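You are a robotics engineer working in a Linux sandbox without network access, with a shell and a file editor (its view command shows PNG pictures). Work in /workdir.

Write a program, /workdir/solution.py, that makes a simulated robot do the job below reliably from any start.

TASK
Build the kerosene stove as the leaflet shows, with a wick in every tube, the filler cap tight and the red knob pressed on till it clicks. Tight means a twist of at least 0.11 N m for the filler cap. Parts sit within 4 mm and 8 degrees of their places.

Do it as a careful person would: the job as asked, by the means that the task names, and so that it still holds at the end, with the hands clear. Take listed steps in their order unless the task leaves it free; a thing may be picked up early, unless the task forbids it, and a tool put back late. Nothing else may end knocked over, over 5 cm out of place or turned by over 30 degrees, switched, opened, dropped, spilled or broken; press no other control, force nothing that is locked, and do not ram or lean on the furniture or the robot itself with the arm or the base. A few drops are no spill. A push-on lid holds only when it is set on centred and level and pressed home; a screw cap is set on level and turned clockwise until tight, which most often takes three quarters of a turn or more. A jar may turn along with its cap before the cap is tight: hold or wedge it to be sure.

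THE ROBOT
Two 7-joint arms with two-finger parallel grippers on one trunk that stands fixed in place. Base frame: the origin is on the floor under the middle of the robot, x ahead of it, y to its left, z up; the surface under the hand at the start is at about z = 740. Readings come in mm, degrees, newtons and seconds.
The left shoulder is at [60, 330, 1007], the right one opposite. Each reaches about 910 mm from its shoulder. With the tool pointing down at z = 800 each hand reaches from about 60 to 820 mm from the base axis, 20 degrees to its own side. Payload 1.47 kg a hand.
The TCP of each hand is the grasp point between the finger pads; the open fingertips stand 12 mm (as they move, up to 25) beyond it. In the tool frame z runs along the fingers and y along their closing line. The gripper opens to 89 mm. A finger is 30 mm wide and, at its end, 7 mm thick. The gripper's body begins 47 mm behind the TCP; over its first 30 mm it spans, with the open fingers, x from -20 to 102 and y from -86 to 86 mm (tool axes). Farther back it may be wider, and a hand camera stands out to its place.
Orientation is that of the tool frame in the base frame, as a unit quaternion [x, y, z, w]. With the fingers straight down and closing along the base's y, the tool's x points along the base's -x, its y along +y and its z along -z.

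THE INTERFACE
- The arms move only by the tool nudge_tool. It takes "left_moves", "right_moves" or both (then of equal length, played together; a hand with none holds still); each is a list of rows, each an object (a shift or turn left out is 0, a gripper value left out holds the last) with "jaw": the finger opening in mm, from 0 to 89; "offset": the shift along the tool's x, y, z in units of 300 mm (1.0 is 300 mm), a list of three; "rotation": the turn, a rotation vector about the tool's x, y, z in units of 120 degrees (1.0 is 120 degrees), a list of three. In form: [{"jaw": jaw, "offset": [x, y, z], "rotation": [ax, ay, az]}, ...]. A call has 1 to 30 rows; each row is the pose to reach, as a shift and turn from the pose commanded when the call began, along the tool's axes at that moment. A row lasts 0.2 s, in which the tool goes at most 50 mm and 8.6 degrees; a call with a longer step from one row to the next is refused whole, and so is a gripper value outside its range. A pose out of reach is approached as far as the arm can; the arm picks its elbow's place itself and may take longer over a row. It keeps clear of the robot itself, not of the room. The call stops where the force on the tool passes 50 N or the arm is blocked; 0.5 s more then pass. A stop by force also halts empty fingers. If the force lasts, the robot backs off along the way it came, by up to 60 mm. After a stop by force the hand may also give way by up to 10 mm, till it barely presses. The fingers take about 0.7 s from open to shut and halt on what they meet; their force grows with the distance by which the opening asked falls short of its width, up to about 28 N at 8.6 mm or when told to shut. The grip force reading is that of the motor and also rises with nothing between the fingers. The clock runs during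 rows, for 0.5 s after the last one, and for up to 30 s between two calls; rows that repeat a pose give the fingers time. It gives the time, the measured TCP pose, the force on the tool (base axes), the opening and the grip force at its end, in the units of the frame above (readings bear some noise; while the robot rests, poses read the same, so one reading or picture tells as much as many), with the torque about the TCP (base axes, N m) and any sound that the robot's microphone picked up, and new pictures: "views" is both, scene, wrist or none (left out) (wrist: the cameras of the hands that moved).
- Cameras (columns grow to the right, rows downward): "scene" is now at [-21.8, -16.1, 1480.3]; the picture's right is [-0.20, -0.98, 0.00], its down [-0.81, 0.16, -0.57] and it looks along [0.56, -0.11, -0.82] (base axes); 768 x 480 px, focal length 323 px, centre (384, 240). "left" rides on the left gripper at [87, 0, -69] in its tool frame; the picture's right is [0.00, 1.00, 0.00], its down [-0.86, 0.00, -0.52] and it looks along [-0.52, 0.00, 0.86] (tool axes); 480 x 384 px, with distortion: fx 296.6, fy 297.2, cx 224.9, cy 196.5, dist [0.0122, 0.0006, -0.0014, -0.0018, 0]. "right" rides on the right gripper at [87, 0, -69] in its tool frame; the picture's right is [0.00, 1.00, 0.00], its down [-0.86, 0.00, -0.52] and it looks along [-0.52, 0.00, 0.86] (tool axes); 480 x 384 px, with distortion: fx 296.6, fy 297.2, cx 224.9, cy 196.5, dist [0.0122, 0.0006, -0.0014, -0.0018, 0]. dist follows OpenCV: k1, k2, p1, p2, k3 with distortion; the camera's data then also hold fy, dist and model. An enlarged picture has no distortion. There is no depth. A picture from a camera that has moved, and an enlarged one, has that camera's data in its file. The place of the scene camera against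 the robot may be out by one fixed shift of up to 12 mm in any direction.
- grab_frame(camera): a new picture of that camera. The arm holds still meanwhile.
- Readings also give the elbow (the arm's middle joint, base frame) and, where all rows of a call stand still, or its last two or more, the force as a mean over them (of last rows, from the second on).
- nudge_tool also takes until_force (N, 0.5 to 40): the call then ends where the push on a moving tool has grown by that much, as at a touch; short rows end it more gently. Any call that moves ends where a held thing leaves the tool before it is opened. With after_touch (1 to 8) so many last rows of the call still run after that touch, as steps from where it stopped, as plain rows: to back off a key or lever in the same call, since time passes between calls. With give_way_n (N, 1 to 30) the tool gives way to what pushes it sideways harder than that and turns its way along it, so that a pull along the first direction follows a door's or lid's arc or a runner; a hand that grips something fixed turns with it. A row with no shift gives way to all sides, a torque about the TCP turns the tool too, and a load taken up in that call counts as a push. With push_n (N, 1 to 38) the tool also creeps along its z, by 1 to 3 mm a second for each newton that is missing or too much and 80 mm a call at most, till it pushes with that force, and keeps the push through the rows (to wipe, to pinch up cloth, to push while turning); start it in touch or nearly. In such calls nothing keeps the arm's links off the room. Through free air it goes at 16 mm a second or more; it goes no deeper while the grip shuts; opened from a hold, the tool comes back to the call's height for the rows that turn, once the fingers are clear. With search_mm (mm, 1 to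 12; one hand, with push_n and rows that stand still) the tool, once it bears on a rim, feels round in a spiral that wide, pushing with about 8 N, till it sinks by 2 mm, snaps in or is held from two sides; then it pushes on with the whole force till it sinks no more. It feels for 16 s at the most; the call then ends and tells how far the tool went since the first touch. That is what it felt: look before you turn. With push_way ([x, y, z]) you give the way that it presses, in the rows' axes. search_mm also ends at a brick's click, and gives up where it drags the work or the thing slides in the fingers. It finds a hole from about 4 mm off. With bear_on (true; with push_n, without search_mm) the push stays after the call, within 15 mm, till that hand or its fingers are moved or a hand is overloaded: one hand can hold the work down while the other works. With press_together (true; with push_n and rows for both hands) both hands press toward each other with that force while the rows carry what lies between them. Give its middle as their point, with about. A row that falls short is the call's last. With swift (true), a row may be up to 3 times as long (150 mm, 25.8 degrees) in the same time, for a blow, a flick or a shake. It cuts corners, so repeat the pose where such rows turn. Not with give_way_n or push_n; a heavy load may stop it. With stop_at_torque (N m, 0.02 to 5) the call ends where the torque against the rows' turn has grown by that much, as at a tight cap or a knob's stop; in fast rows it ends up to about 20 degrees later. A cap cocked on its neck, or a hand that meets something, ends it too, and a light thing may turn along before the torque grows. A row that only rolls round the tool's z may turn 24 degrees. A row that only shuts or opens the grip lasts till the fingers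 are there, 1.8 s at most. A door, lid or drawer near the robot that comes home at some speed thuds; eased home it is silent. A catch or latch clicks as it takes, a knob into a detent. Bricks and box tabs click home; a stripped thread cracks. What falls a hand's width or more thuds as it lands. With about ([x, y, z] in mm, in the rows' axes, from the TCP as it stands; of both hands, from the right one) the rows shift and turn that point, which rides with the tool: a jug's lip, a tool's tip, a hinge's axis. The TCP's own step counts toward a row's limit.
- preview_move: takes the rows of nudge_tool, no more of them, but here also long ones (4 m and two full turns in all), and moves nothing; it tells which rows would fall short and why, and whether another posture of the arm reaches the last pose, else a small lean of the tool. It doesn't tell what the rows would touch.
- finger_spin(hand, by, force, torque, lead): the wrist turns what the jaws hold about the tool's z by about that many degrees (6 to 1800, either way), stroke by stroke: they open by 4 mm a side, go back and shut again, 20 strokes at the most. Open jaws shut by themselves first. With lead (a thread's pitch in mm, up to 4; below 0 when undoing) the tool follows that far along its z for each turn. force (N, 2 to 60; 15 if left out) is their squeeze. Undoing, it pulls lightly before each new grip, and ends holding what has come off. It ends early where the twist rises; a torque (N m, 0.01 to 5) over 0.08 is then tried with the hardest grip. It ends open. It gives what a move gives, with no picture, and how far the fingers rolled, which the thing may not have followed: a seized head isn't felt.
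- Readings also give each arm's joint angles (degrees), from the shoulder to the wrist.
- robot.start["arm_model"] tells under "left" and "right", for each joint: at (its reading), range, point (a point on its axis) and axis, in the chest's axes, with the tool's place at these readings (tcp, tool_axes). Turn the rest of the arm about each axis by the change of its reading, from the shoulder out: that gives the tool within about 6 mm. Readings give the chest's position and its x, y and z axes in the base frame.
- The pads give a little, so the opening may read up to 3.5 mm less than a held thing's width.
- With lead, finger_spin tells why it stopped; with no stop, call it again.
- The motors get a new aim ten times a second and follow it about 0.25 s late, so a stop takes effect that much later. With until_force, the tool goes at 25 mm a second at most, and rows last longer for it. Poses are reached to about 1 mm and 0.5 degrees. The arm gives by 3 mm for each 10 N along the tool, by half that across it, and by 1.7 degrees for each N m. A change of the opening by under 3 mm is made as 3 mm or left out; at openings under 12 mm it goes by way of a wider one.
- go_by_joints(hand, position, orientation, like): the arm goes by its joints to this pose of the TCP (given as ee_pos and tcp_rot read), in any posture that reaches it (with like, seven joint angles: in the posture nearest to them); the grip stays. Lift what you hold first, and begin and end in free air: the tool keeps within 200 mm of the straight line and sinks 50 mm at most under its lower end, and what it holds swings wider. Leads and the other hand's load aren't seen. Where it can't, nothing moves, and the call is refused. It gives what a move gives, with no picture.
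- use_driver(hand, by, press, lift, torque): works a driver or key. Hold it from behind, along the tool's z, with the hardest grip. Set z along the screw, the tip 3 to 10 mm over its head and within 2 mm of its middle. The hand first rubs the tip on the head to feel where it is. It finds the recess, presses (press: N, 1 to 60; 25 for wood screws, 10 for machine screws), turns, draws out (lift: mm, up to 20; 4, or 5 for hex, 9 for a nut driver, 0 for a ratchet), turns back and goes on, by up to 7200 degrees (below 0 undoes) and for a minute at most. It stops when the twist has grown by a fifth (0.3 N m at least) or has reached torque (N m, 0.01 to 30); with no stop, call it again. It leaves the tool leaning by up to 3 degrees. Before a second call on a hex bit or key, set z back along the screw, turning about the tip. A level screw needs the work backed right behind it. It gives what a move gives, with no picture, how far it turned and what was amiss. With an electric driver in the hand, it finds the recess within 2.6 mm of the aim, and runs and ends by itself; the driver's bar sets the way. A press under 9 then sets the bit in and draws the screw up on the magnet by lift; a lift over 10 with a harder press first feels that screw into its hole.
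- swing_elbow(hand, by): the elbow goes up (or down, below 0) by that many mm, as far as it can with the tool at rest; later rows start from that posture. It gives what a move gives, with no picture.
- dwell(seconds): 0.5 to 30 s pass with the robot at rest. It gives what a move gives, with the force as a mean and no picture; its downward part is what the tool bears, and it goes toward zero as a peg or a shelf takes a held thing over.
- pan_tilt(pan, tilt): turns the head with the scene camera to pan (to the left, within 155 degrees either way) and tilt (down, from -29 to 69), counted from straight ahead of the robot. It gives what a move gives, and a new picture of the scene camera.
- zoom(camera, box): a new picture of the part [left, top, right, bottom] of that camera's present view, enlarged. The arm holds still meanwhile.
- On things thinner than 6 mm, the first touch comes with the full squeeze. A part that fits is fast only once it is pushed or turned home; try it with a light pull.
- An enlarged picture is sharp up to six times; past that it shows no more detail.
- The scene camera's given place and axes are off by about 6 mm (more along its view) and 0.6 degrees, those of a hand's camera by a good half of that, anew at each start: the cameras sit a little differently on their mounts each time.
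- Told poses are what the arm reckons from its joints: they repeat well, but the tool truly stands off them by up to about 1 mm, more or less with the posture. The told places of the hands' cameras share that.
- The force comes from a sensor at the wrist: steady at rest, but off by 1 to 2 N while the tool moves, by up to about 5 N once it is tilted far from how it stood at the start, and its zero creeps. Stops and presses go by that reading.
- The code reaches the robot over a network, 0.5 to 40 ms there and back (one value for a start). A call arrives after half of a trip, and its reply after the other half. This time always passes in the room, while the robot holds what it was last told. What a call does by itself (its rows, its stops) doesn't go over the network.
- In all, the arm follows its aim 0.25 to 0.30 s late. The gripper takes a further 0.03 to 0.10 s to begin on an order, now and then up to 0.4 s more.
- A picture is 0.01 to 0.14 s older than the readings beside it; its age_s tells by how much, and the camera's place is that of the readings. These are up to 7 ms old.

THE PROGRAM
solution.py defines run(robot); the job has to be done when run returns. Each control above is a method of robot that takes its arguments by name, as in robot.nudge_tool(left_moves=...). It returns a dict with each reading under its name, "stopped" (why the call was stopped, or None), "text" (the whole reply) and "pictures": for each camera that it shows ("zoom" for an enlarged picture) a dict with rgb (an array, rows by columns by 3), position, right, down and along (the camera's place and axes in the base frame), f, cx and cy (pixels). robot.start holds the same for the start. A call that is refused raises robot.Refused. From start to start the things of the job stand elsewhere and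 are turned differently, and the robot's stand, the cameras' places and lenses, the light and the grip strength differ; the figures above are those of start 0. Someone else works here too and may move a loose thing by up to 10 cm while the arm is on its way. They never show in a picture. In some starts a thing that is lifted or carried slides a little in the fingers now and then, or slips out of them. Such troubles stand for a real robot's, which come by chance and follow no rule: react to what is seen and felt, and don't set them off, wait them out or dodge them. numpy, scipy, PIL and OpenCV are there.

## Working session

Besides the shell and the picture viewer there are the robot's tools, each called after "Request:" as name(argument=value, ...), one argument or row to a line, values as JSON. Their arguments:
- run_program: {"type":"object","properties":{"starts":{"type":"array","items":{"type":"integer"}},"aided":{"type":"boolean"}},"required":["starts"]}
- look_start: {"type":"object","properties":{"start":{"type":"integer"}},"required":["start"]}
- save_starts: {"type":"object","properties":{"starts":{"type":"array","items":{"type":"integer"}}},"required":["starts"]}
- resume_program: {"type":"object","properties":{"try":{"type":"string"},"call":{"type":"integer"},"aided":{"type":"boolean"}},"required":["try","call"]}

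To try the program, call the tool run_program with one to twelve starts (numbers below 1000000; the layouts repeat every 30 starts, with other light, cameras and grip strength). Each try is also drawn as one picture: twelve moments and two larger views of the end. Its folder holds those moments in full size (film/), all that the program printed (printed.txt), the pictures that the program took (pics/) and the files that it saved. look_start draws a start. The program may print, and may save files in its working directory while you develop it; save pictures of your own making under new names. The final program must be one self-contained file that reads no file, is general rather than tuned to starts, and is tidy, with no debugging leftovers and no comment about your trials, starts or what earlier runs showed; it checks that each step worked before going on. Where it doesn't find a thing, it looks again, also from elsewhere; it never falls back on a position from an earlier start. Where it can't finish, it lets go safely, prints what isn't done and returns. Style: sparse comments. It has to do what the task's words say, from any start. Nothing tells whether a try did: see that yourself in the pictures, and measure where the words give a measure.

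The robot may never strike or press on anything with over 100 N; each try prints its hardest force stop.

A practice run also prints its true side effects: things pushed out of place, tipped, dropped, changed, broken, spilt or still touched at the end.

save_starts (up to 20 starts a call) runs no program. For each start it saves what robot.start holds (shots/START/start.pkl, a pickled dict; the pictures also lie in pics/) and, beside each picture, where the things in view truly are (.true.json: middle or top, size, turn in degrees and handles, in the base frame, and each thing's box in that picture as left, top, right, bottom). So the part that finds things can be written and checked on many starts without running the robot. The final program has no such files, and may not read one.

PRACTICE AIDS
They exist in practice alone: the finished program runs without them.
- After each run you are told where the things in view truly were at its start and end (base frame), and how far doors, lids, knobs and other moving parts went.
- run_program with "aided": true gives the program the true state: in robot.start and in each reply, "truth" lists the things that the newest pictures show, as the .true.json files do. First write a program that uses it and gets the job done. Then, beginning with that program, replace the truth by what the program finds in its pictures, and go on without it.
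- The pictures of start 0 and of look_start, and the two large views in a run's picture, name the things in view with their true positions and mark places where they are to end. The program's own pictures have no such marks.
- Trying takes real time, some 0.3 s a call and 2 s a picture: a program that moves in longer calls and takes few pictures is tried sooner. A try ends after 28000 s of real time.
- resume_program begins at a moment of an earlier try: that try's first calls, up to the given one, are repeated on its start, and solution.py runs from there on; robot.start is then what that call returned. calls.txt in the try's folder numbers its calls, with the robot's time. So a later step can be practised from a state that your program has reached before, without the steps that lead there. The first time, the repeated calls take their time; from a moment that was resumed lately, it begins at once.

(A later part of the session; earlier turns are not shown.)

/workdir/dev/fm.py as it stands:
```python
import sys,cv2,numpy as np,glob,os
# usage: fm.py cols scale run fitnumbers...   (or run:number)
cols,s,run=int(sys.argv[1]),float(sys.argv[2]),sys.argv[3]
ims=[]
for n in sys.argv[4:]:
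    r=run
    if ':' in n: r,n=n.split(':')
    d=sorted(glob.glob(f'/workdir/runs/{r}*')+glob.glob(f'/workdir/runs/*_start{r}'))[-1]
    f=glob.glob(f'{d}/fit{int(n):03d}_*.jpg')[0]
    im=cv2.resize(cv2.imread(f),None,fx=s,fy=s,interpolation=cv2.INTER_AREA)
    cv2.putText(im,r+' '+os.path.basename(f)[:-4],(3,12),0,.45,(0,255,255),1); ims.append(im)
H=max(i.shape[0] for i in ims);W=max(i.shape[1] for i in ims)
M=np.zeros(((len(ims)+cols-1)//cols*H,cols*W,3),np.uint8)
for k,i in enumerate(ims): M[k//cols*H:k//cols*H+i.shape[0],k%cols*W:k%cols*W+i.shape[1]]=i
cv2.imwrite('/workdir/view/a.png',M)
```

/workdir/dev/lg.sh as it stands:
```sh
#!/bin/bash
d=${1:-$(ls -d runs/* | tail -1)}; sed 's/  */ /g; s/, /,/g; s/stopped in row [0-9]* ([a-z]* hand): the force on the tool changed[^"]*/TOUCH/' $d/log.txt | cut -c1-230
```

```bash
cd /workdir; dev/lg.sh runs/028_start159 | sed -n '/==== leg go 0/,$p' | grep -v 'elbow\|untwist\|preview\|way \|noted\|tank q' | head -90 | cut -c1-210
```

```text
==== leg go 0 t 1027 cpu 128
plan leg cost 22.1 right slant 46 46 wind 246 166 open 30 level 103 stopover False cpu 129
 play13 t 1032.7 r [639.9,-185.6,936.5] y-100 l46 F [-0.4,0.1,0.1] Tz -0.05 w 30.0 q [20,23,-23,102,62,65,-114] b29 e [ 0.7 0.2 -0.1] 
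 fit135 refit q 0.69 [('r',169,0.67),('s',145,0.71)] at [ 640.46 -178.75 748.98] d [-0.88 1.47 0.37] rot [ 0.2 0.3 -0. ] lean 0.1 sd [0.42 0.37 0.2 0.07 0.08]
 play3 t 1034.3 r [639.7,-184.3,936.7] y-100 l46 F [-0.3,0.1,0.0] Tz -0.04 w 30.0 q [20,23,-23,102,62,65,-114] b29 e [ 0.5 0.6 -0.3] 
 play14 t 1037.6 r [639.4,-184.5,880.0] y-100 l46 F [-0.3,0.1,0.1] Tz -0.04 w 30.0 q [20,28,-23,104,67,63,-121] b24 e [0.2 0.6 0. ] 
 play3 t 1039.1 r [639.4,-184.6,879.7] y-100 l46 F [0.0,0.0,-0.1] Tz 0.0 w 13.6 q [20,28,-23,104,68,63,-121] b24 e [ 0.2 0.5 -0.3] 
 play6 t 1040.9 r [639.5,-184.6,932.3] y-100 l46 F [-0.3,0.0,-0.7] Tz -0.04 w 13.6 q [20,23,-24,102,63,66,-115] b28 e [0.3 0.4 0.3] 
spin cost 13.0 rise 4.666666666666667 spin 115
 play29 t 1047.6 r [809.5,10.2,971.5] y-165 l46 F [0.2,0.2,-0.8] Tz -0.03 w 13.6 q [50,55,-41,65,41,25,-8] b19 e [0.1 0.2 0.5] 
 slides [(0.53,0.52),(0.64,0.57),(0.47,0.37),(0.51,0.44),(-0.09,-0.15)]
 fit138 held q 0.64 [('r',57,0.11),('s',28,0.83)] at [817.53 12.15 835.73] d [ 1.45 -0.21 -4.91] rot [-0.3 0.2 0. ] lean 0.2 sd [0.18 0.17 0.95 0.34 0.67]
 play5 t 1051.3 r [808.4,9.0,975.8] y-164 l46 F [0.0,0.1,-0.9] Tz -0.03 w 13.6 q [37,48,-19,68,10,19,6] b19 e [ 0.3 0.1 -0. ] 
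 slides [(0.4,0.37),(0.21,0.15),(-0.31,-0.39),(0.33,0.26),(-0.31,-0.38)]
 fit141 held q 0.40 [('r',44,0.03),('s',30,0.85)] at [818.66 10.09 844.92] d [ 2.23 -0.84 4.99] rot [ 0.1 0.1 -0. ] lean 0.2 sd [0.2 0.19 0.93 0.33 0.67]
 play5 t 1053.8 r [806.4,10.7,971.1] y-164 l46 F [-0.1,0.3,-0.6] Tz -0.05 w 13.6 q [38,48,-19,69,10,19,6] b18 e [0.9 0.1 0.3] 
 slides [(0.04,0.01),(0.42,0.3),(0.03,-0.03),(0.46,0.39),(0.5,0.43)]
 fit144 held q 0.50 [('r',212,0.49),('s',26,0.83)] at [815.31 11.71 820.18] d [ -1.31 -0.33 -20.05] rot [-0.2 -0.8 0. ] lean 0.6 sd [0.19 0.23 0.97 0.17 0.12]
 play7 t 1056.6 r [808.8,10.8,991.1] y-164 l46 F [-0.2,0.4,-0.9] Tz -0.06 w 13.6 q [37,48,-19,65,10,22,6] b22 e [0.1 0.2 0.1] 
 slides [(0.54,0.49),(0.43,0.34),(-0.41,-0.48),(0.58,0.52),(0.43,0.36)]
 fit147 held q 0.58 [('r',227,0.5),('s',50,0.9)] at [813.57 10.92 845.11] d [-2.81 -0.71 5.01] rot [-0.1 0.7 -0. ] lean 0.7 sd [0.25 0.14 0.96 0.09 0.28]
 play5 t 1059.1 r [809.7,11.4,986.3] y-164 l46 F [-0.2,0.1,-0.3] Tz -0.02 w 13.6 q [37,48,-19,66,10,21,6] b21 e [0.1 0.4 0.4] 
TROUBLE the leg does not line up
==== leg go 1 t 1059 cpu 134
 play9 t 1062.1 r [809.8,11.3,1041.0] y-164 l46 F [-0.1,0.1,-1.0] Tz -0.03 w 13.6 q [37,46,-19,60,9,28,7] b28 e [0.2 0.3 0.1] 
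 play30 t 1068.7 r [369.4,-338.3,1149.4] y103 l4 F [0.1,0.8,-0.5] Tz -0.01 w 13.6 q [46,-36,-27,114,-20,99,97] b84 e [ 0.5 0.4 -0.6] 
 play5 t 1070.2 r [330.2,-370.7,1149.9] y90 l0 F [-0.1,0.7,-0.5] Tz -0.02 w 13.6 q [40,-44,-26,117,-18,102,106] b82 e [ 0.2 -0.7 -0.1] 
spin cost 11.7 rise 0.0 spin 120
 play30 t 1078.9 r [811.3,-100.1,1055.7] y-160 l46 F [-0.5,0.4,-1.0] Tz -0.07 w 13.6 q [13,34,3,77,2,22,-5] b23 e [-0.2 -0. -0.5] 
 play13 t 1082.0 r [811.7,10.5,985.8] y-160 l46 F [-0.4,0.3,-0.7] Tz -0.06 w 13.6 q [27,47,-4,67,-1,19,7] b20 e [ 0.2 0.6 -0.1] 
 slides [(0.44,0.42),(0.51,0.39),(0.76,0.68),(0.67,0.6),(0.51,0.44)]
 fit150 held q 0.76 [('r',228,0.72),('s',53,0.9)] at [815.2 12.07 845.34] d [-2.82 -0.04 5.46] rot [-0.2 0.5 0. ] lean 0.5 sd [0.41 0.33 0.92 0.18 0.19]
 play5 t 1084.4 r [812.8,9.3,981.2] y-160 l47 F [-0.3,0.3,-0.5] Tz -0.05 w 13.6 q [27,47,-5,67,-1,18,7] b18 e [-0.2 -0.2 0.8] 
 slides [(0.52,0.51),(0.58,0.5),(0.57,0.5),(0.58,0.52),(0.61,0.54)]
 fit153 held q 0.61 [('r',220,0.52),('s',48,0.88)] at [823.32 11.48 830.26] d [ 5.38 0.58 -10.53] rot [ 0.6 -1. 0. ] lean 1.3 sd [0.42 0.39 0.96 0.23 0.2 ]
 play6 t 1087.0 r [810.8,10.6,991.8] y-160 l46 F [-0.4,0.2,-0.8] Tz -0.05 w 13.6 q [27,46,-5,66,-2,21,7] b21 e [0.5 0.2 0.7] 
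 slides [(0.54,0.49),(0.55,0.47),(0.45,0.36),(0.15,0.08),(0.67,0.6)]
 fit156 held q 0.67 [('r',231,0.78),('s',61,0.91)] at [819. 11.71 840.73] d [-0.1 0.3 0.02] rot [-0.1 -0.3 -0. ] lean 0.6 sd [0.15 0.17 0.94 0.12 0.1 ]
 play5 t 1089.4 r [809.7,10.7,991.8] y-160 l46 F [-0.2,0.4,-0.8] Tz -0.06 w 13.6 q [27,46,-4,66,-1,21,6] b22 e [-0. 0.5 0.7] 
spin cost 9.5 rise 0.0 spin 0
 play5 t 1091.0 r [809.7,10.7,991.8] y-160 l46 F [-0.3,0.3,-0.8] Tz -0.06 w 13.6 q [27,46,-4,66,-1,21,6] b22 e [-0. 0.5 0.7] 
 slides [(0.01,-0.0),(0.4,0.33),(0.56,0.46),(0.48,0.4),(0.12,0.06)]
 fit159 held q 0.56 [('r',232,0.59),('s',61,0.91)] at [819.05 11.75 850.49] d [ 2.03 -0.26 9.81] rot [-0.2 -0.7 -0. ] lean 1.1 sd [0.16 0.17 0.95 0.11 0.11]
 play5 t 1093.5 r [809.1,10.5,981.8] y-160 l45 F [-0.4,0.4,-0.5] Tz -0.07 w 13.6 q [27,46,-3,66,-1,21,6] b21 e [-0.1 0.4 0.4] 
 slides [(0.27,0.24),(0.45,0.39),(0.57,0.5),(0.53,0.46),(0.66,0.59)]
 fit162 held q 0.66 [('r',90,0.5),('s',48,0.89)] at [810.29 14.4 830.88] d [-6.18 1.93 -9.5 ] rot [ 0.2 2.1 -0. ] lean 1.9 sd [0.29 0.19 0.97 0.23 0.65]
 play5 t 1095.8 r [810.3,9.5,991.1] y-160 l47 F [-0.4,0.5,-1.0] Tz -0.09 w 13.6 q [27,46,-4,67,-2,19,7] b19 e [0.1 0.4 0.3] 
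 slides [(0.47,0.46),(0.41,0.34),(0.32,0.24),(-0.32,-0.39),(0.66,0.59)]
 fit165 held q 0.66 [('r',230,0.64),('s',58,0.91)] at [821.25 12.19 840.32] d [ 4.75 -0.86 0.02] rot [-0.2 -1.3 0. ] lean 1.3 sd [0.14 0.2 0.92 0.15 0.09]
 play5 t 1098.2 r [809.2,10.6,990.8] y-159 l46 F [-0.3,0.7,-0.5] Tz -0.1 w 13.6 q [26,46,-3,66,-1,21,6] b22 e [ 0.5 0.6 -0.2] 
 slides [(0.66,0.64),(0.63,0.55),(0.18,0.12),(0.58,0.5),(0.5,0.41)]
 fit168 held q 0.66 [('r',230,0.62),('s',59,0.91)] at [817.6 12.89 859.66] d [ 1. -0.21 19.86] rot [ 0.3 -0.2 -0. ] lean 0.3 sd [0.13 0.16 0.88 0.12 0.08]
 play6 t 1100.9 r [808.6,11.4,971.3] y-159 l45 F [-0.6,0.4,-0.5] Tz -0.07 w 13.6 q [26,47,-3,68,-1,19,5] b19 e [0.1 0.2 0.1] 
TROUBLE the leg does not line up
==== leg go 2 t 1101 cpu 141
 play9 t 1103.9 r [808.7,11.4,1026.4] y-159 l45 F [-0.2,0.4,-0.8] Tz -0.08 w 13.6 q [26,45,-2,63,-1,26,5] b27 e [0.2 0.2 0.2] 
 play28 t 1110.4 r [533.2,94.0,916.4] y-79 l45 F [-0.5,0.2,-0.2] Tz -0.06 w 13.6 q [-4,33,42,101,32,40,-93] b24 e [0.5 0.3 0.2] 
 play10 t 1112.9 r [533.3,94.3,877.9] y-79 l45 F [-0.6,0.0,2.6] Tz -0.03 w 13.6 q [-3,37,42,102,32,37,-96] b21 e [0.6 0.6 1.7] 
 play17 t 1114.2 r [533.4,94.5,877.9] y-79 l45 F [-0.5,0.8,0.5] Tz -0.04 w 13.6 q [-3,37,42,102,32,36,-96] b21 e [ 0.7 0.8 31.7] ["TOUCH"]
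 play3 t 1115.5 r [533.5,94.5,877.9] y-79 l45 F [-0.4,0.5,0.2] Tz -0.04 w 20.4 q [-3,37,42,102,32,36,-96] b21 e [0.1 0. 0. ] 
 play8 t 1117.7 r [532.4,94.1,934.4] y-79 l45 F [-0.2,0.4,-0.1] Tz -0.03 w 20.4 q [-5,31,43,101,32,42,-92] b25 e [-1. -0.4 -0.4] 
 play30 t 1124.3 r [355.2,-312.9,1149.3] y120 l6 F [-0.5,0.6,-0.2] Tz -0.01 w 20.4 q [-50,-46,31,117,20,98,37] b84 e [-0.4 -1.3 -0.7] 
 play7 t 1126.2 r [329.8,-371.4,1148.6] y90 l0 F [-0.1,0.3,-0.2] Tz -0.01 w 20.4 q [-61,-45,27,117,20,103,53] b82 e [-0.2 -1.4 -1.4] 
 settle [1.4 0.2 1.4] [ 0.16 -0.16 -0.16]
 play3 t 1127.3 r [330.2,-370.0,1150.2] y90 l0 F [-0.4,0.3,0.1] Tz -0.01 w 20.4 q [-61,-45,28,117,20,103,54] b82 e [0.2 0. 0.2] 
 play23 t 1134.5 l [424.4,137.4,1150.7] y101 l0 F [-1.6,0.7,0.2] Tz -0.06 w 29.5 q [24,-10,2,98,0,92,-52] b87 e [ 0.5 -0.2 0.7] 
 play14 t 1137.8 l [462.9,43.3,1118.6] y40 l0 F [-1.3,0.8,0.2] Tz -0.05 w 29.5 q [29,4,6,86,0,88,-104] b89 e [ 0.9 -0.1 1. ] 
 play22 t 1142.9 l [568.1,83.5,1140.4] y149 l0 F [-1.2,1.0,0.1] Tz -0.06 w 29.5 q [28,22,-4,58,2,99,-5] b81 e [1. 0.3 1.4] 
 settle [ 0.69 -0.75 -1.37] [-0.33 0.09 0.05]
 play3 t 1144.0 l [566.8,82.4,1138.4] y149 l0 F [-1.3,0.9,0.2] Tz -0.07 w 29.5 q [28,22,-4,58,1,98,-5] b81 e [-0.3 -0.8 -0.6] 
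 play22 t 1149.1 l [548.7,193.5,1117.4] y-101 l0 F [-1.2,1.0,0.2] Tz -0.06 w 29.5 q [30,7,-16,83,2,89,93] b89 e [-0.5 0.1 -0.2] 
 play14 t 1152.5 l [328.9,369.2,1150.0] y-90 l0 F [-1.3,1.0,0.0] Tz -0.06 w 29.5 q [26,-40,-19,118,-12,100,98] b82 e [-1.1 -0.8 0. ] 
leg [(0.9,-0.06),(0.9,-0.08),(0.9,-0.11),(0.9,-0.1),(0.89,-0.08),(0.88,0.15),(0.87,-0.04),(0.86,-0.06),(0.81,-0.1),(0.77,-0.07),(0.76,-0.05),(0.75,-0.02),(0.75,-0.03),(0.74,-0.04),(0.74,-0.02)]
 ways [(0.83,0.83,180),(np.float64(0.74),0.79,0)]
leg [(0.49,0.83)]
 play22 t 1173.6 l [417.6,143.5,1150.8] y108 l0 F [-1.2,0.9,0.1] Tz -0.05 w 29.5 q [29,-12,-2,99,0,92,-44] b87 e [-0.4 0.1 1.4] 
 play16 t 1177.3 l [459.2,34.7,1097.3] y38 l0 F [-1.1,1.2,0.3] Tz -0.06 w 29.5 q [34,4,1,90,0,85,-105] b85 e [-1. -0.1 1.3] 
 settle [ 0.87 0.57 -1.31] [-0.08 0.22 0.25]
 play3 t 1178.5 l [460.5,34.6,1096.2] y39 l0 F [-1.1,1.1,0.1] Tz -0.05 w 29.5 q [34,4,1,91,0,84,-104] b85 e [ 0.3 -0.2 0.2] 
 play22 t 1183.6 l [565.8,73.1,1118.0] y148 l0 F [-1.2,1.1,0.1] Tz -0.06 w 29.5 q [35,21,-12,64,4,94,-7] b85 e [-0.2 0.3 0.6] 
 play22 t 1188.7 l [550.1,183.5,1096.6] y-102 l0 F [-1.1,0.9,-0.1] Tz -0.05 w 29.5 q [38,7,-24,87,3,85,92] b85 e [0.1 0.2 0.6] 
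 play15 t 1192.3 l [329.4,369.6,1148.6] y-90 l0 F [-1.2,1.1,0.0] Tz -0.06 w 29.5 q [32,-42,-22,118,-15,100,102] b82 e [-0.6 -0.4 -1.4] 
 settle [-0.4 -0.6 1.4] [-0.16 0.16 -0.08]
 play3 t 1193.4 l [329.9,370.0,1150.7] y-90 l0 F [-1.0,0.9,0.0] Tz -0.05 w 29.5 q [32,-42,-22,118,-15,100,102] b82 e [-0.1 0. 0.7] 
 ways [(np.float64(0.93),0.83,0),(np.float64(0.79),0.85,180)]
 examined leg q 0.83 [531.54 92.59 808.89]
 leg [531.54 92.59 808.89] lean 0.1 axis [-0. -0. 1.]
plan leg cost 22.1 left slant 39 39 wind 237 193 open 30 level 103 stopover False cpu 161
 play21 t 1203.4 l [525.6,88.9,928.7] y-150 l39 F [-0.8,0.9,0.1] Tz -0.17 w 29.5 q [5,7,34,123,-56,50,107] b25 e [-0.3 -0.5 0.2] 
 fit169 refit q 0.85 [('l',171,0.88)] at [531.32 92.55 739.99] d [-0.3 -0.05 0.09] rot [-0. 0. -0.] lean 0.0 sd [0.4 0.37 0.2 0.09 0.09]
```

View /workdir/runs/028_start159/film.png

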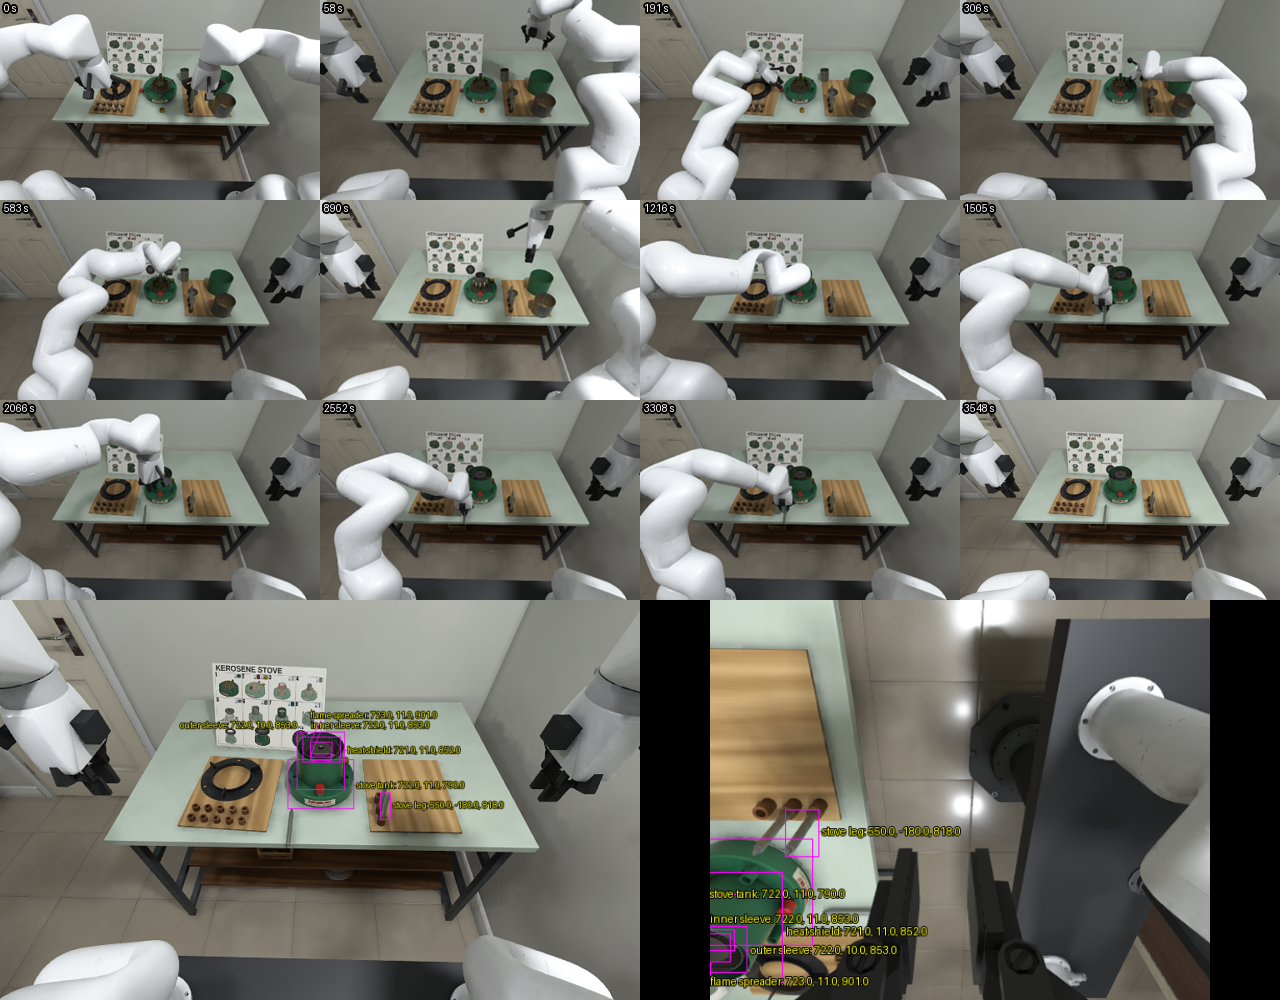

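```bash
cd /workdir && python3 dev/fm.py 2 0.9 028_start159 138 141 144 147 156 165; dev/lg.sh runs/028_start159 | sed -n '/==== leg go 2/,$p' | grep -v 'elbow\|untwist\|preview\|way \|noted\|tank q\|play\|settle' | sed -n '8,60p' | cut -c1-190
```

```text
plan leg cost 22.1 left slant 39 39 wind 237 193 open 30 level 103 stopover False cpu 161
 fit169 refit q 0.85 [('l',171,0.88)] at [531.32 92.55 739.99] d [-0.3 -0.05 0.09] rot [-0. 0. -0.] lean 0.0 sd [0.4 0.37 0.2 0.09 0.09]
TROUBLE the leg slipped out of the fingers
==== leg go 3 t 1211 cpu 161
leg [(0.9,-0.09),(0.9,-0.09),(0.9,-0.08),(0.89,-0.08),(0.87,-0.09),(0.86,-0.05),(0.86,0.14),(0.78,-0.05),(0.76,-0.03),(0.74,-0.02),(0.74,-0.03),(0.74,-0.03),(0.74,-0.04),(0.72,-0.04),(0.72,-
 ways [(np.float64(0.81),0.75,91),(np.float64(0.79),0.67,81)]
leg [(0.71,0.75)]
 ways [(np.float64(0.74),0.68,90),(np.float64(0.6),0.54,90)]
 examined leg q 0.68 [597.24 132.99 747.02]
 leg [597.24 132.99 747.02] lean 90.0 axis [ 1. -0.06 0. ]
plan leg cost 30.0 left slant 0 0 wind 197 221 open 30 level 85 stopover True cpu 189
leg [(0.9,-0.09),(0.9,-0.09),(0.9,-0.09),(0.89,-0.09),(0.89,-0.07),(0.89,-0.08),(0.88,0.17),(0.86,-0.04),(0.84,-0.1),(0.79,-0.08),(0.75,-0.06),(0.75,-0.03),(0.74,-0.03),(0.74,-0.04),(0.74,-0
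 ways [(np.float64(0.8),0.76,90),(np.float64(0.75),0.65,81)]
leg [(0.79,0.76)]
 ways [(np.float64(0.74),0.66,90),(np.float64(0.56),0.52,90)]
 examined leg q 0.66 [565.78 134.4 747.02]
 leg [565.78 134.4 747.02] lean 90.0 axis [ 1. -0.08 0. ]
plan leg cost 35.2 left slant 0 0 wind 197 221 open 23 level 85 stopover True cpu 226
 fit170 refit q 0.64 [('l',170,0.72),('s',113,0.51)] at [496.56 138.84 746.91] d [-0.42 -0.88 -0.09] rot [ 0. 0. -0.1] lean 90.0 sd [0.34 0.42 0.19 0.1 0.1 ]
plan leg cost 29.8 right slant 0 0 wind 152 138 open 30 level 85 stopover True cpu 239
 fit171 refit q 0.68 [('r',163,0.66),('s',130,0.71)] at [465.04 -77.82 746.9 ] d [ 1.29 0.51 -0.1 ] rot [-0. -0. 0.2] lean 90.0 sd [0.35 0.35 0.19 0.1 0.1 ]
plan leg cost 29.3 left slant 0 0 wind 206 206 open 30 level 85 stopover True cpu 253
 fit172 refit q 0.69 [('l',171,0.73),('s',132,0.63)] at [462. 103.47 746.92] d [-1.3 0.76 -0.08] rot [ 0. -0. -0.] lean 90.0 sd [0.35 0.36 0.19 0.1 0.1 ]
plan leg cost 28.7 left slant 0 0 wind 206 206 open 30 level 85 stopover True cpu 267
 fit173 refit q 0.69 [('l',171,0.74),('s',126,0.62)] at [463.51 102.88 746.94] d [-0.43 -0.08 -0.06] rot [ 0. -0. -0.1] lean 90.0 sd [0.34 0.36 0.19 0.1 0.1 ]
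plan leg cost 28.3 left slant 0 0 wind 206 206 open 30 level 85 stopover True cpu 281
 fit174 refit q 0.66 [('l',170,0.73),('s',122,0.57)] at [464.04 102.09 746.92] d [-0.1 -0.03 -0.08] rot [-0. -0. 0.] lean 90.0 sd [0.34 0.37 0.19 0.1 0.1 ]
plan leg cost 28.4 left slant 0 0 wind 205 206 open 30 level 85 stopover True cpu 294
 fit175 refit q 0.69 [('l',171,0.73),('s',132,0.64)] at [463.35 102.39 746.92] d [-0.28 0.84 -0.08] rot [-0. -0. 0.4] lean 90.0 sd [0.35 0.36 0.19 0.1 0.1 ]
TROUBLE there is no room to take the leg
==== leg go 4 t 1623 cpu 294
leg [(0.9,-0.08),(0.9,-0.09),(0.9,-0.08),(0.89,-0.07),(0.88,-0.07),(0.88,-0.07),(0.88,0.14),(0.82,-0.12),(0.78,-0.07),(0.78,-0.08),(0.76,-0.03),(0.75,-0.1),(0.75,-0.04),(0.74,-0.02),(0.74,-0
 ways [(np.float64(0.8),0.75,90),(np.float64(0.71),0.66,82)]
leg [(0.73,0.75)]
 ways [(np.float64(0.74),0.65,90),(np.float64(0.59),0.54,90)]
 examined leg q 0.65 [533.24 101.63 746.94]
 leg [533.24 101.63 746.94] lean 90.0 axis [ 1. -0. 0.]
plan leg cost 29.1 left slant 0 0 wind 206 206 open 30 level 85 stopover True cpu 328
 fit176 refit q 0.67 [('l',170,0.72),('s',124,0.59)] at [463.57 101.82 746.93] d [-0.67 0.17 0.01] rot [ 0. 0. -0.1] lean 90.0 sd [0.34 0.37 0.19 0.1 0.1 ]
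plan leg cost 28.8 left slant 0 0 wind 205 206 open 30 level 85 stopover True cpu 352
 fit177 refit q 0.69 [('l',170,0.74),('s',123,0.61)] at [462.79 101.92 746.95] d [-0.31 0.43 -0.05] rot [-0. -0. 0.1] lean 90.0 sd [0.35 0.36 0.19 0.1 0.1 ]
plan leg cost 28.8 left slant 0 0 wind 206 206 open 30 level 85 stopover True cpu 375
 fit178 refit q 0.69 [('l',170,0.73),('s',127,0.63)] at [462.41 101.52 746.95] d [-0.18 0.85 -0.05] rot [ 0. -0. -0.1] lean 90.0 sd [0.35 0.36 0.19 0.1 0.1 ]
plan leg cost 28.4 left slant 0 0 wind 206 206 open 30 level 85 stopover True cpu 400
 fit179 refit q 0.69 [('l',170,0.74),('s',126,0.61)] at [463.76 101.94 746.92] d [-0.36 0.86 -0.08] rot [ 0. -0. -0.] lean 90.0 sd [0.34 0.36 0.19 0.1 0.1 ]
plan leg cost 28.1 left slant 0 0 wind 206 206 open 30 level 85 stopover True cpu 423
 fit180 refit q 0.69 [('l',170,0.76),('s',131,0.6)] at [463.57 101.42 746.92] d [-0.58 1.12 -0.08] rot [ 0. -0. -0.] lean 90.0 sd [0.33 0.36 0.19 0.1 0.1 ]
plan leg cost 28.4 left slant 0 0 wind 206 206 open 30 level 85 stopover True cpu 447
 fit181 refit q 0.68 [('l',170,0.73),('s',127,0.62)] at [464.01 101.81 746.94] d [-0.07 0.63 -0.06] rot [ 0. -0. 0.] lean 90.0 sd [0.35 0.36 0.19 0.1 0.1 ]
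plan leg cost 28.4 left slant 0 0 wind 206 206 open 30 level 85 stopover True cpu 471
 fit182 refit q 0.69 [('l',171,0.72),('s',132,0.65)] at [463.42 101.84 746.95] d [-0.19 0.62 -0.05] rot [ 0. -0. -0.] lean 90.0 sd [0.35 0.35 0.19 0.1 0.1 ]
TROUBLE there is no room to take the leg
==== leg go 5 t 2008 cpu 482
```

View /workdir/view/a.png

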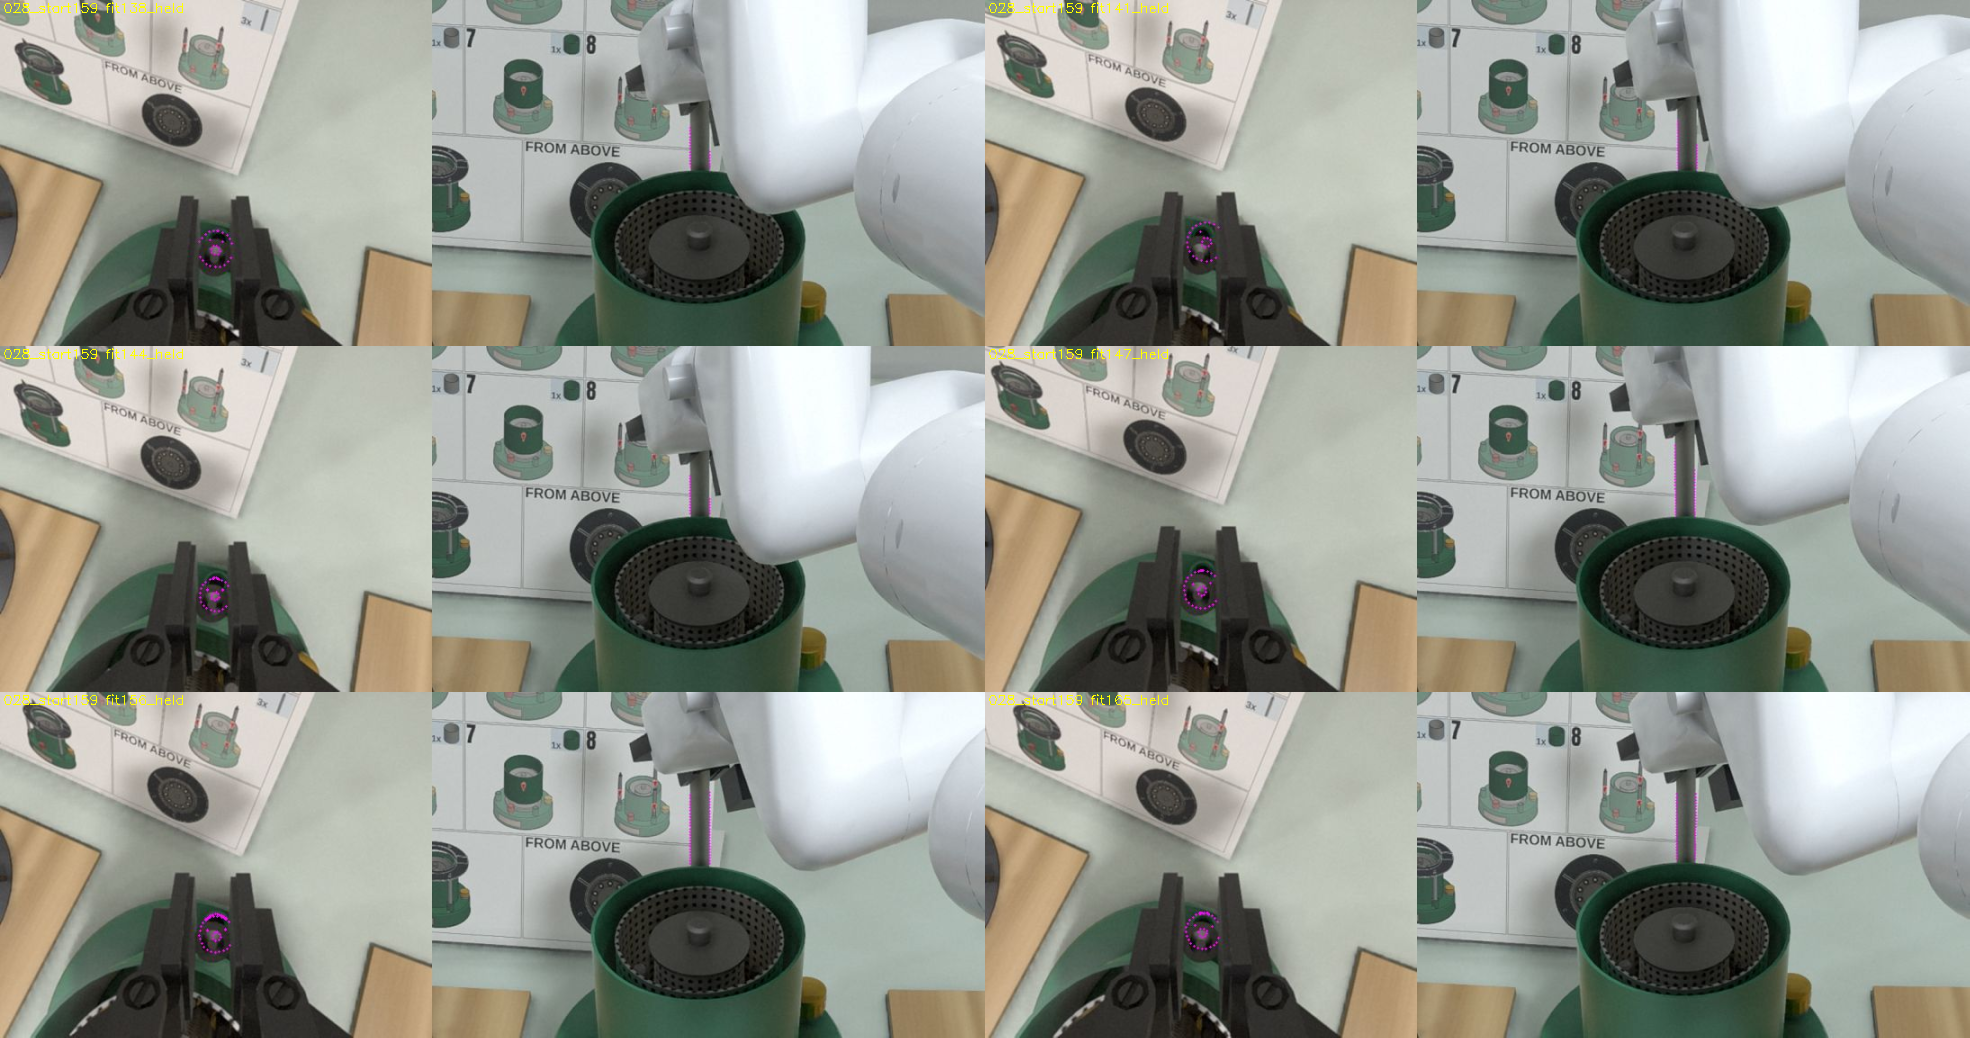

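```bash
cd /workdir && dev/lg.sh runs/028_start144 | grep -v 'elbow\|untwist\|preview\|way \|noted\|tank q\|settle\|slides\|near ' | grep -B5 TROUBLE | cut -c1-200; sed -n '/^class Outline/,/^def balance/p' src/20_vision.py
```

```text
lowered to 0.4 peck 0 off [-0.01 -0.49]
 play3 t 1436.3 l [454.6,-64.4,870.9] y-159 l1 F [0.4,-0.3,-1.0] Tz 0.02 w 16.9 q [12,26,37,103,-20,55,79] b53 e [0. 0.1 0. ] 
 play7 t 1438.3 l [454.8,-64.1,910.0] y-159 l1 F [0.3,-0.2,-1.3] Tz 0.02 w 16.9 q [11,23,38,101,-17,60,77] b59 e [0.3 0.5 0.1] 
 fit77 seated q 0.58 [('l',49,0.55),('s',47,0.64)] at [456.1 -64.8 810.84] d [-0.19 -0.53 -0.16] rot [ 0. -0.1 0. ] lean 0.1 sd [0.42 0.48 0.4 0.49 0.47]
==== wick go 0 t 1438 cpu 289
TROUBLE no hand can bring the wick to its place
--
lowered to -0.3 peck 0 off [ 0.26 -0.18]
 play3 t 2156.2 l [447.7,-114.5,870.0] y140 l0 F [0.1,-0.9,-1.0] Tz 0.01 w 16.6 q [31,29,20,94,-12,57,17] b57 e [0. 0. 0.] 
 play7 t 2158.1 l [447.5,-114.2,909.3] y140 l0 F [0.1,-0.7,-0.7] Tz 0.0 w 16.6 q [31,27,21,91,-10,63,16] b62 e [-0.3 0.2 0.1] 
 fit84 seated q 0.59 [('l',48,0.58),('s',46,0.65)] at [ 447.93 -115.44 811.29] d [ 0.23 -0.12 0.29] rot [ 0. -0. 0.] lean 0.0 sd [0.56 0.28 0.41 0.35 0.59]
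==== wick go 0 t 2158 cpu 433
TROUBLE no wick is to be seen
class Outline:
    """A shape's visible edge points in a view and how they follow small motions about given axes."""

    def __init__(self, view, shape, pose, axes, others, spacing, slip):
        self.view, eye = view, view.eye
        self.scale = view.scale(axes[:3, 3])
        points, tangents = shape.edges(carry(inverse(pose), eye), spacing / self.scale)
        points, tangents = carry(pose, points), tangents @ pose[:3, :3].T
        self.holes = int(shape.holes * view.scale(points[points[:, 2].argmax()])) | 1 if len(points) else 1
        shown = view.covers(view.project(points))
        shown[shown] = ~view.robot_hides(points[shown])
        for other in others:
            shown[shown] = ~other.hides(points[shown], eye)
        self.points, self.count = points[shown], shown.sum()
        self.pixels = view.project(self.points) + slip * self.scale
        self.tangents = view.project(self.points + 0.1 * tangents[shown]) - view.project(self.points)
        self.normals = self.tangents[:, ::-1] * [1, -1] / (norm(self.tangents)[:, None] + 1e-12)
        self.flow = self.flow_about(axes)

    def flow_about(self, axes):
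        ways, arm = axes[:3, :3].T, self.points - axes[:3, 3]
        moves = [way + 0 * arm for way in ways] + [np.cross(np.radians(way), arm) for way in ways]
        pixels = self.view.project(self.points)
        return np.stack([self.view.project(self.points + 0.01 * move) - pixels for move in moves], 2) * 100

    @property
    def traits(self):
        """Place and direction of each point, as coordinates in which to compare outlines."""
        x, y = self.normals.T
        return np.c_[self.pixels, 4 * (x * x - y * y), 8 * x * y]

    def support(self, changes, tolerance):
        return self.agreements(changes, tolerance).sum(1)

    def agreements(self, changes=np.zeros((1, 6)), tolerance=1.5):
        pixels = self.pixels + np.einsum('nij,mj->mni', self.flow, changes, optimize=True)
        sigma = 2 ** (max(0, round(2 * np.log2(max(tolerance, 0.1) / 1.5))) / 2)
        return agreement(self.view.grain(sigma, self.holes), pixels, self.tangents.astype(np.float32))

    def offsets(self, width):
        """Distance along each normal to the likeliest edge, and a weight for it."""
        steps = np.arange(-width - 1, width + 1.1, 0.5)
        line = self.pixels[:, None] + steps[:, None] * self.normals[:, None]
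        along = 1.3 * self.normals[:, None, ::-1] * [1, -1]
        profile = sum(sample(self.view.blurred(0.8, self.holes), line + k * along) for k in (-1, 0, 1)) / 3
        slope, steps = norm(profile[:, 2:] - profile[:, :-2]), steps[2:-2]
        before, here, after = slope[:, :-2], slope[:, 1:-1], slope[:, 2:]
        peaks = here * (here >= before) * (here >= after)
        best = (np.sqrt(peaks) * np.exp(-(steps / width) ** 2)).argmax(1)
        a, b, c, peak = (rows[np.arange(self.count), best] for rows in (before, here, after, peaks))
        offset = steps[best] + 0.5 * np.clip(0.5 * (a - c) / (a - 2 * b + c - 1e-9), -1, 1)
        return offset, (peak > 0.01) * peak / (peak + 0.03)


class Fit:
    """Finds a shape's pose in views. Motions count along and about the axes; doubt is their spread."""

    def __init__(self, shape, pose, axes, doubt, views, others=()):
        self.shape, self.start, self.axes, self.views, self.others = shape, pose, axes, views, others
        self.doubt = np.maximum(np.array(doubt, float), 1e-3)
        self.change = np.zeros(6)
        self.spread = self.doubt
        self.slips = {view: np.zeros(2) for view in views}
        self.seen = 0

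    @property
    def pose(self):
        return self.axes @ motion(self.change) @ inverse(self.axes) @ self.start

    def outlines(self, spacing=4.0):
        axes = self.axes @ shift(*self.change[:3])
        outlines = [Outline(view, self.shape, self.pose, axes, self.others, spacing, self.slips[view])
                    for view in self.views]
        return [outline for outline in outlines if outline.count >= 6]

    def search(self, rounds=6, tries=500):
        """Narrows a cloud of guesses down on the best supported pose."""
        dice = np.random.default_rng(0)
        cover = np.diag(self.doubt ** 2)
        for _ in range(rounds):
            outlines = self.outlines(6.0)
            if not outlines:
                break
            changes = dice.multivariate_normal(np.zeros(6), cover, tries, method='eigh') * (np.arange(tries) > 0)[:, None]
            score = 0
            for outline in outlines:
                across = np.einsum('ni,nij->nj', outline.normals, outline.flow)
                stray = np.sqrt(np.mean((across @ cover * across).sum(1)))
                score = score + outline.support(changes, min(0.6 * stray, 12)) / np.sqrt(outline.count)
            score = score / sum(np.sqrt(outline.count) for outline in outlines)
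            score -= 0.004 * (((self.change + changes) / self.doubt) ** 2).sum(1)
            best = changes[np.argsort(-score)[:tries // 25]]
            self.change = self.change + best[:5].mean(0)
            cover = 0.8 * np.cov(best.T) + 0.2 * cover
        return self

    def align(self):
        """Lets each view slip to where it fits best; refining then shares out what they differ by."""
        for view in self.views:
            axes = shift(*self.axes[:3, 3] - view.eye) @ view.pose
            single = Fit(self.shape, self.pose, axes, [1.5, 1.5, 0, 0, 0, 0], [view], self.others)
            self.slips[view] = single.search(4, 200).change[:2]
        return self

    def refine(self, widths=(3, 2, 1.5, 1.5), calibrate=False):
        """Least squares on the nearest edges, with the cameras' mounting errors if asked."""
        cameras = list({view.camera.name: view.camera for view in self.views}.values()) if calibrate else []
        shared = 6 + 6 * len(cameras)
        for width in widths:
            outlines = self.outlines()
            rows, offsets, weights = [], [], []
            for i, outline in enumerate(outlines):
                row = np.zeros((outline.count, shared + 2 * len(outlines)))
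                row[:, :6] = np.einsum('ni,nij->nj', outline.normals, outline.flow)
                if calibrate:
                    k = 6 + 6 * cameras.index(outline.view.camera)
                    row[:, k:k + 6] = -np.einsum('ni,nij->nj', outline.normals, outline.flow_about(outline.view.pose))
                row[:, shared + 2 * i:shared + 2 * i + 2] = outline.normals * outline.scale
                offset, weight = outline.offsets(width)
                rows.append(row), offsets.append(offset), weights.append(weight)
            if not outlines:
                break
            rows, offsets, weights = np.vstack(rows), np.concatenate(offsets), np.concatenate(weights)
            so_far = np.concatenate([self.change] + [np.r_[c.error[:3, 3], turn_of(c.error)] for c in cameras]
                                    + [self.slips[outline.view] for outline in outlines])
            play = [[o.view.play * (100 + norm(o.view.eye - self.axes[:3, 3]))] * 2 for o in outlines]
            prior = np.concatenate([self.doubt] + [c.doubt for c in cameras] + play) ** -2
            step = np.zeros(len(prior))
            for _ in range(5):
                robust = weights / (1 + ((offsets - rows @ step) / (width / 3)) ** 2)
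                normal = rows.T * robust @ rows + np.diag(prior)
                step = np.linalg.solve(normal, rows.T @ (robust * offsets) - prior * so_far)
            self.change = self.change + step[:6]
            self.spread = np.sqrt(np.diag(np.linalg.inv(normal))[:6])
            for outline, slip in zip(outlines, step[shared:].reshape(-1, 2)):
                self.slips[outline.view] += slip
            for i, camera in enumerate(cameras):
                camera.error = camera.error @ motion(step[6 + 6 * i:12 + 6 * i])
        return self

    def quality(self, spacing=4.0):
        """Near 0 for a wrong pose, toward 1 for a right one. Edges that other things account for do not count."""
        self.seen = support = 0
        for outline in self.outlines(spacing):
            own = outline.view.edges_of(self.others).query(outline.traits, distance_upper_bound=3)[0] > 3
            self.seen, support = self.seen + own.sum(), support + outline.agreements()[0, own].sum()
        return float(support / (self.seen + 10))


def balance(camera, views, middle):
```

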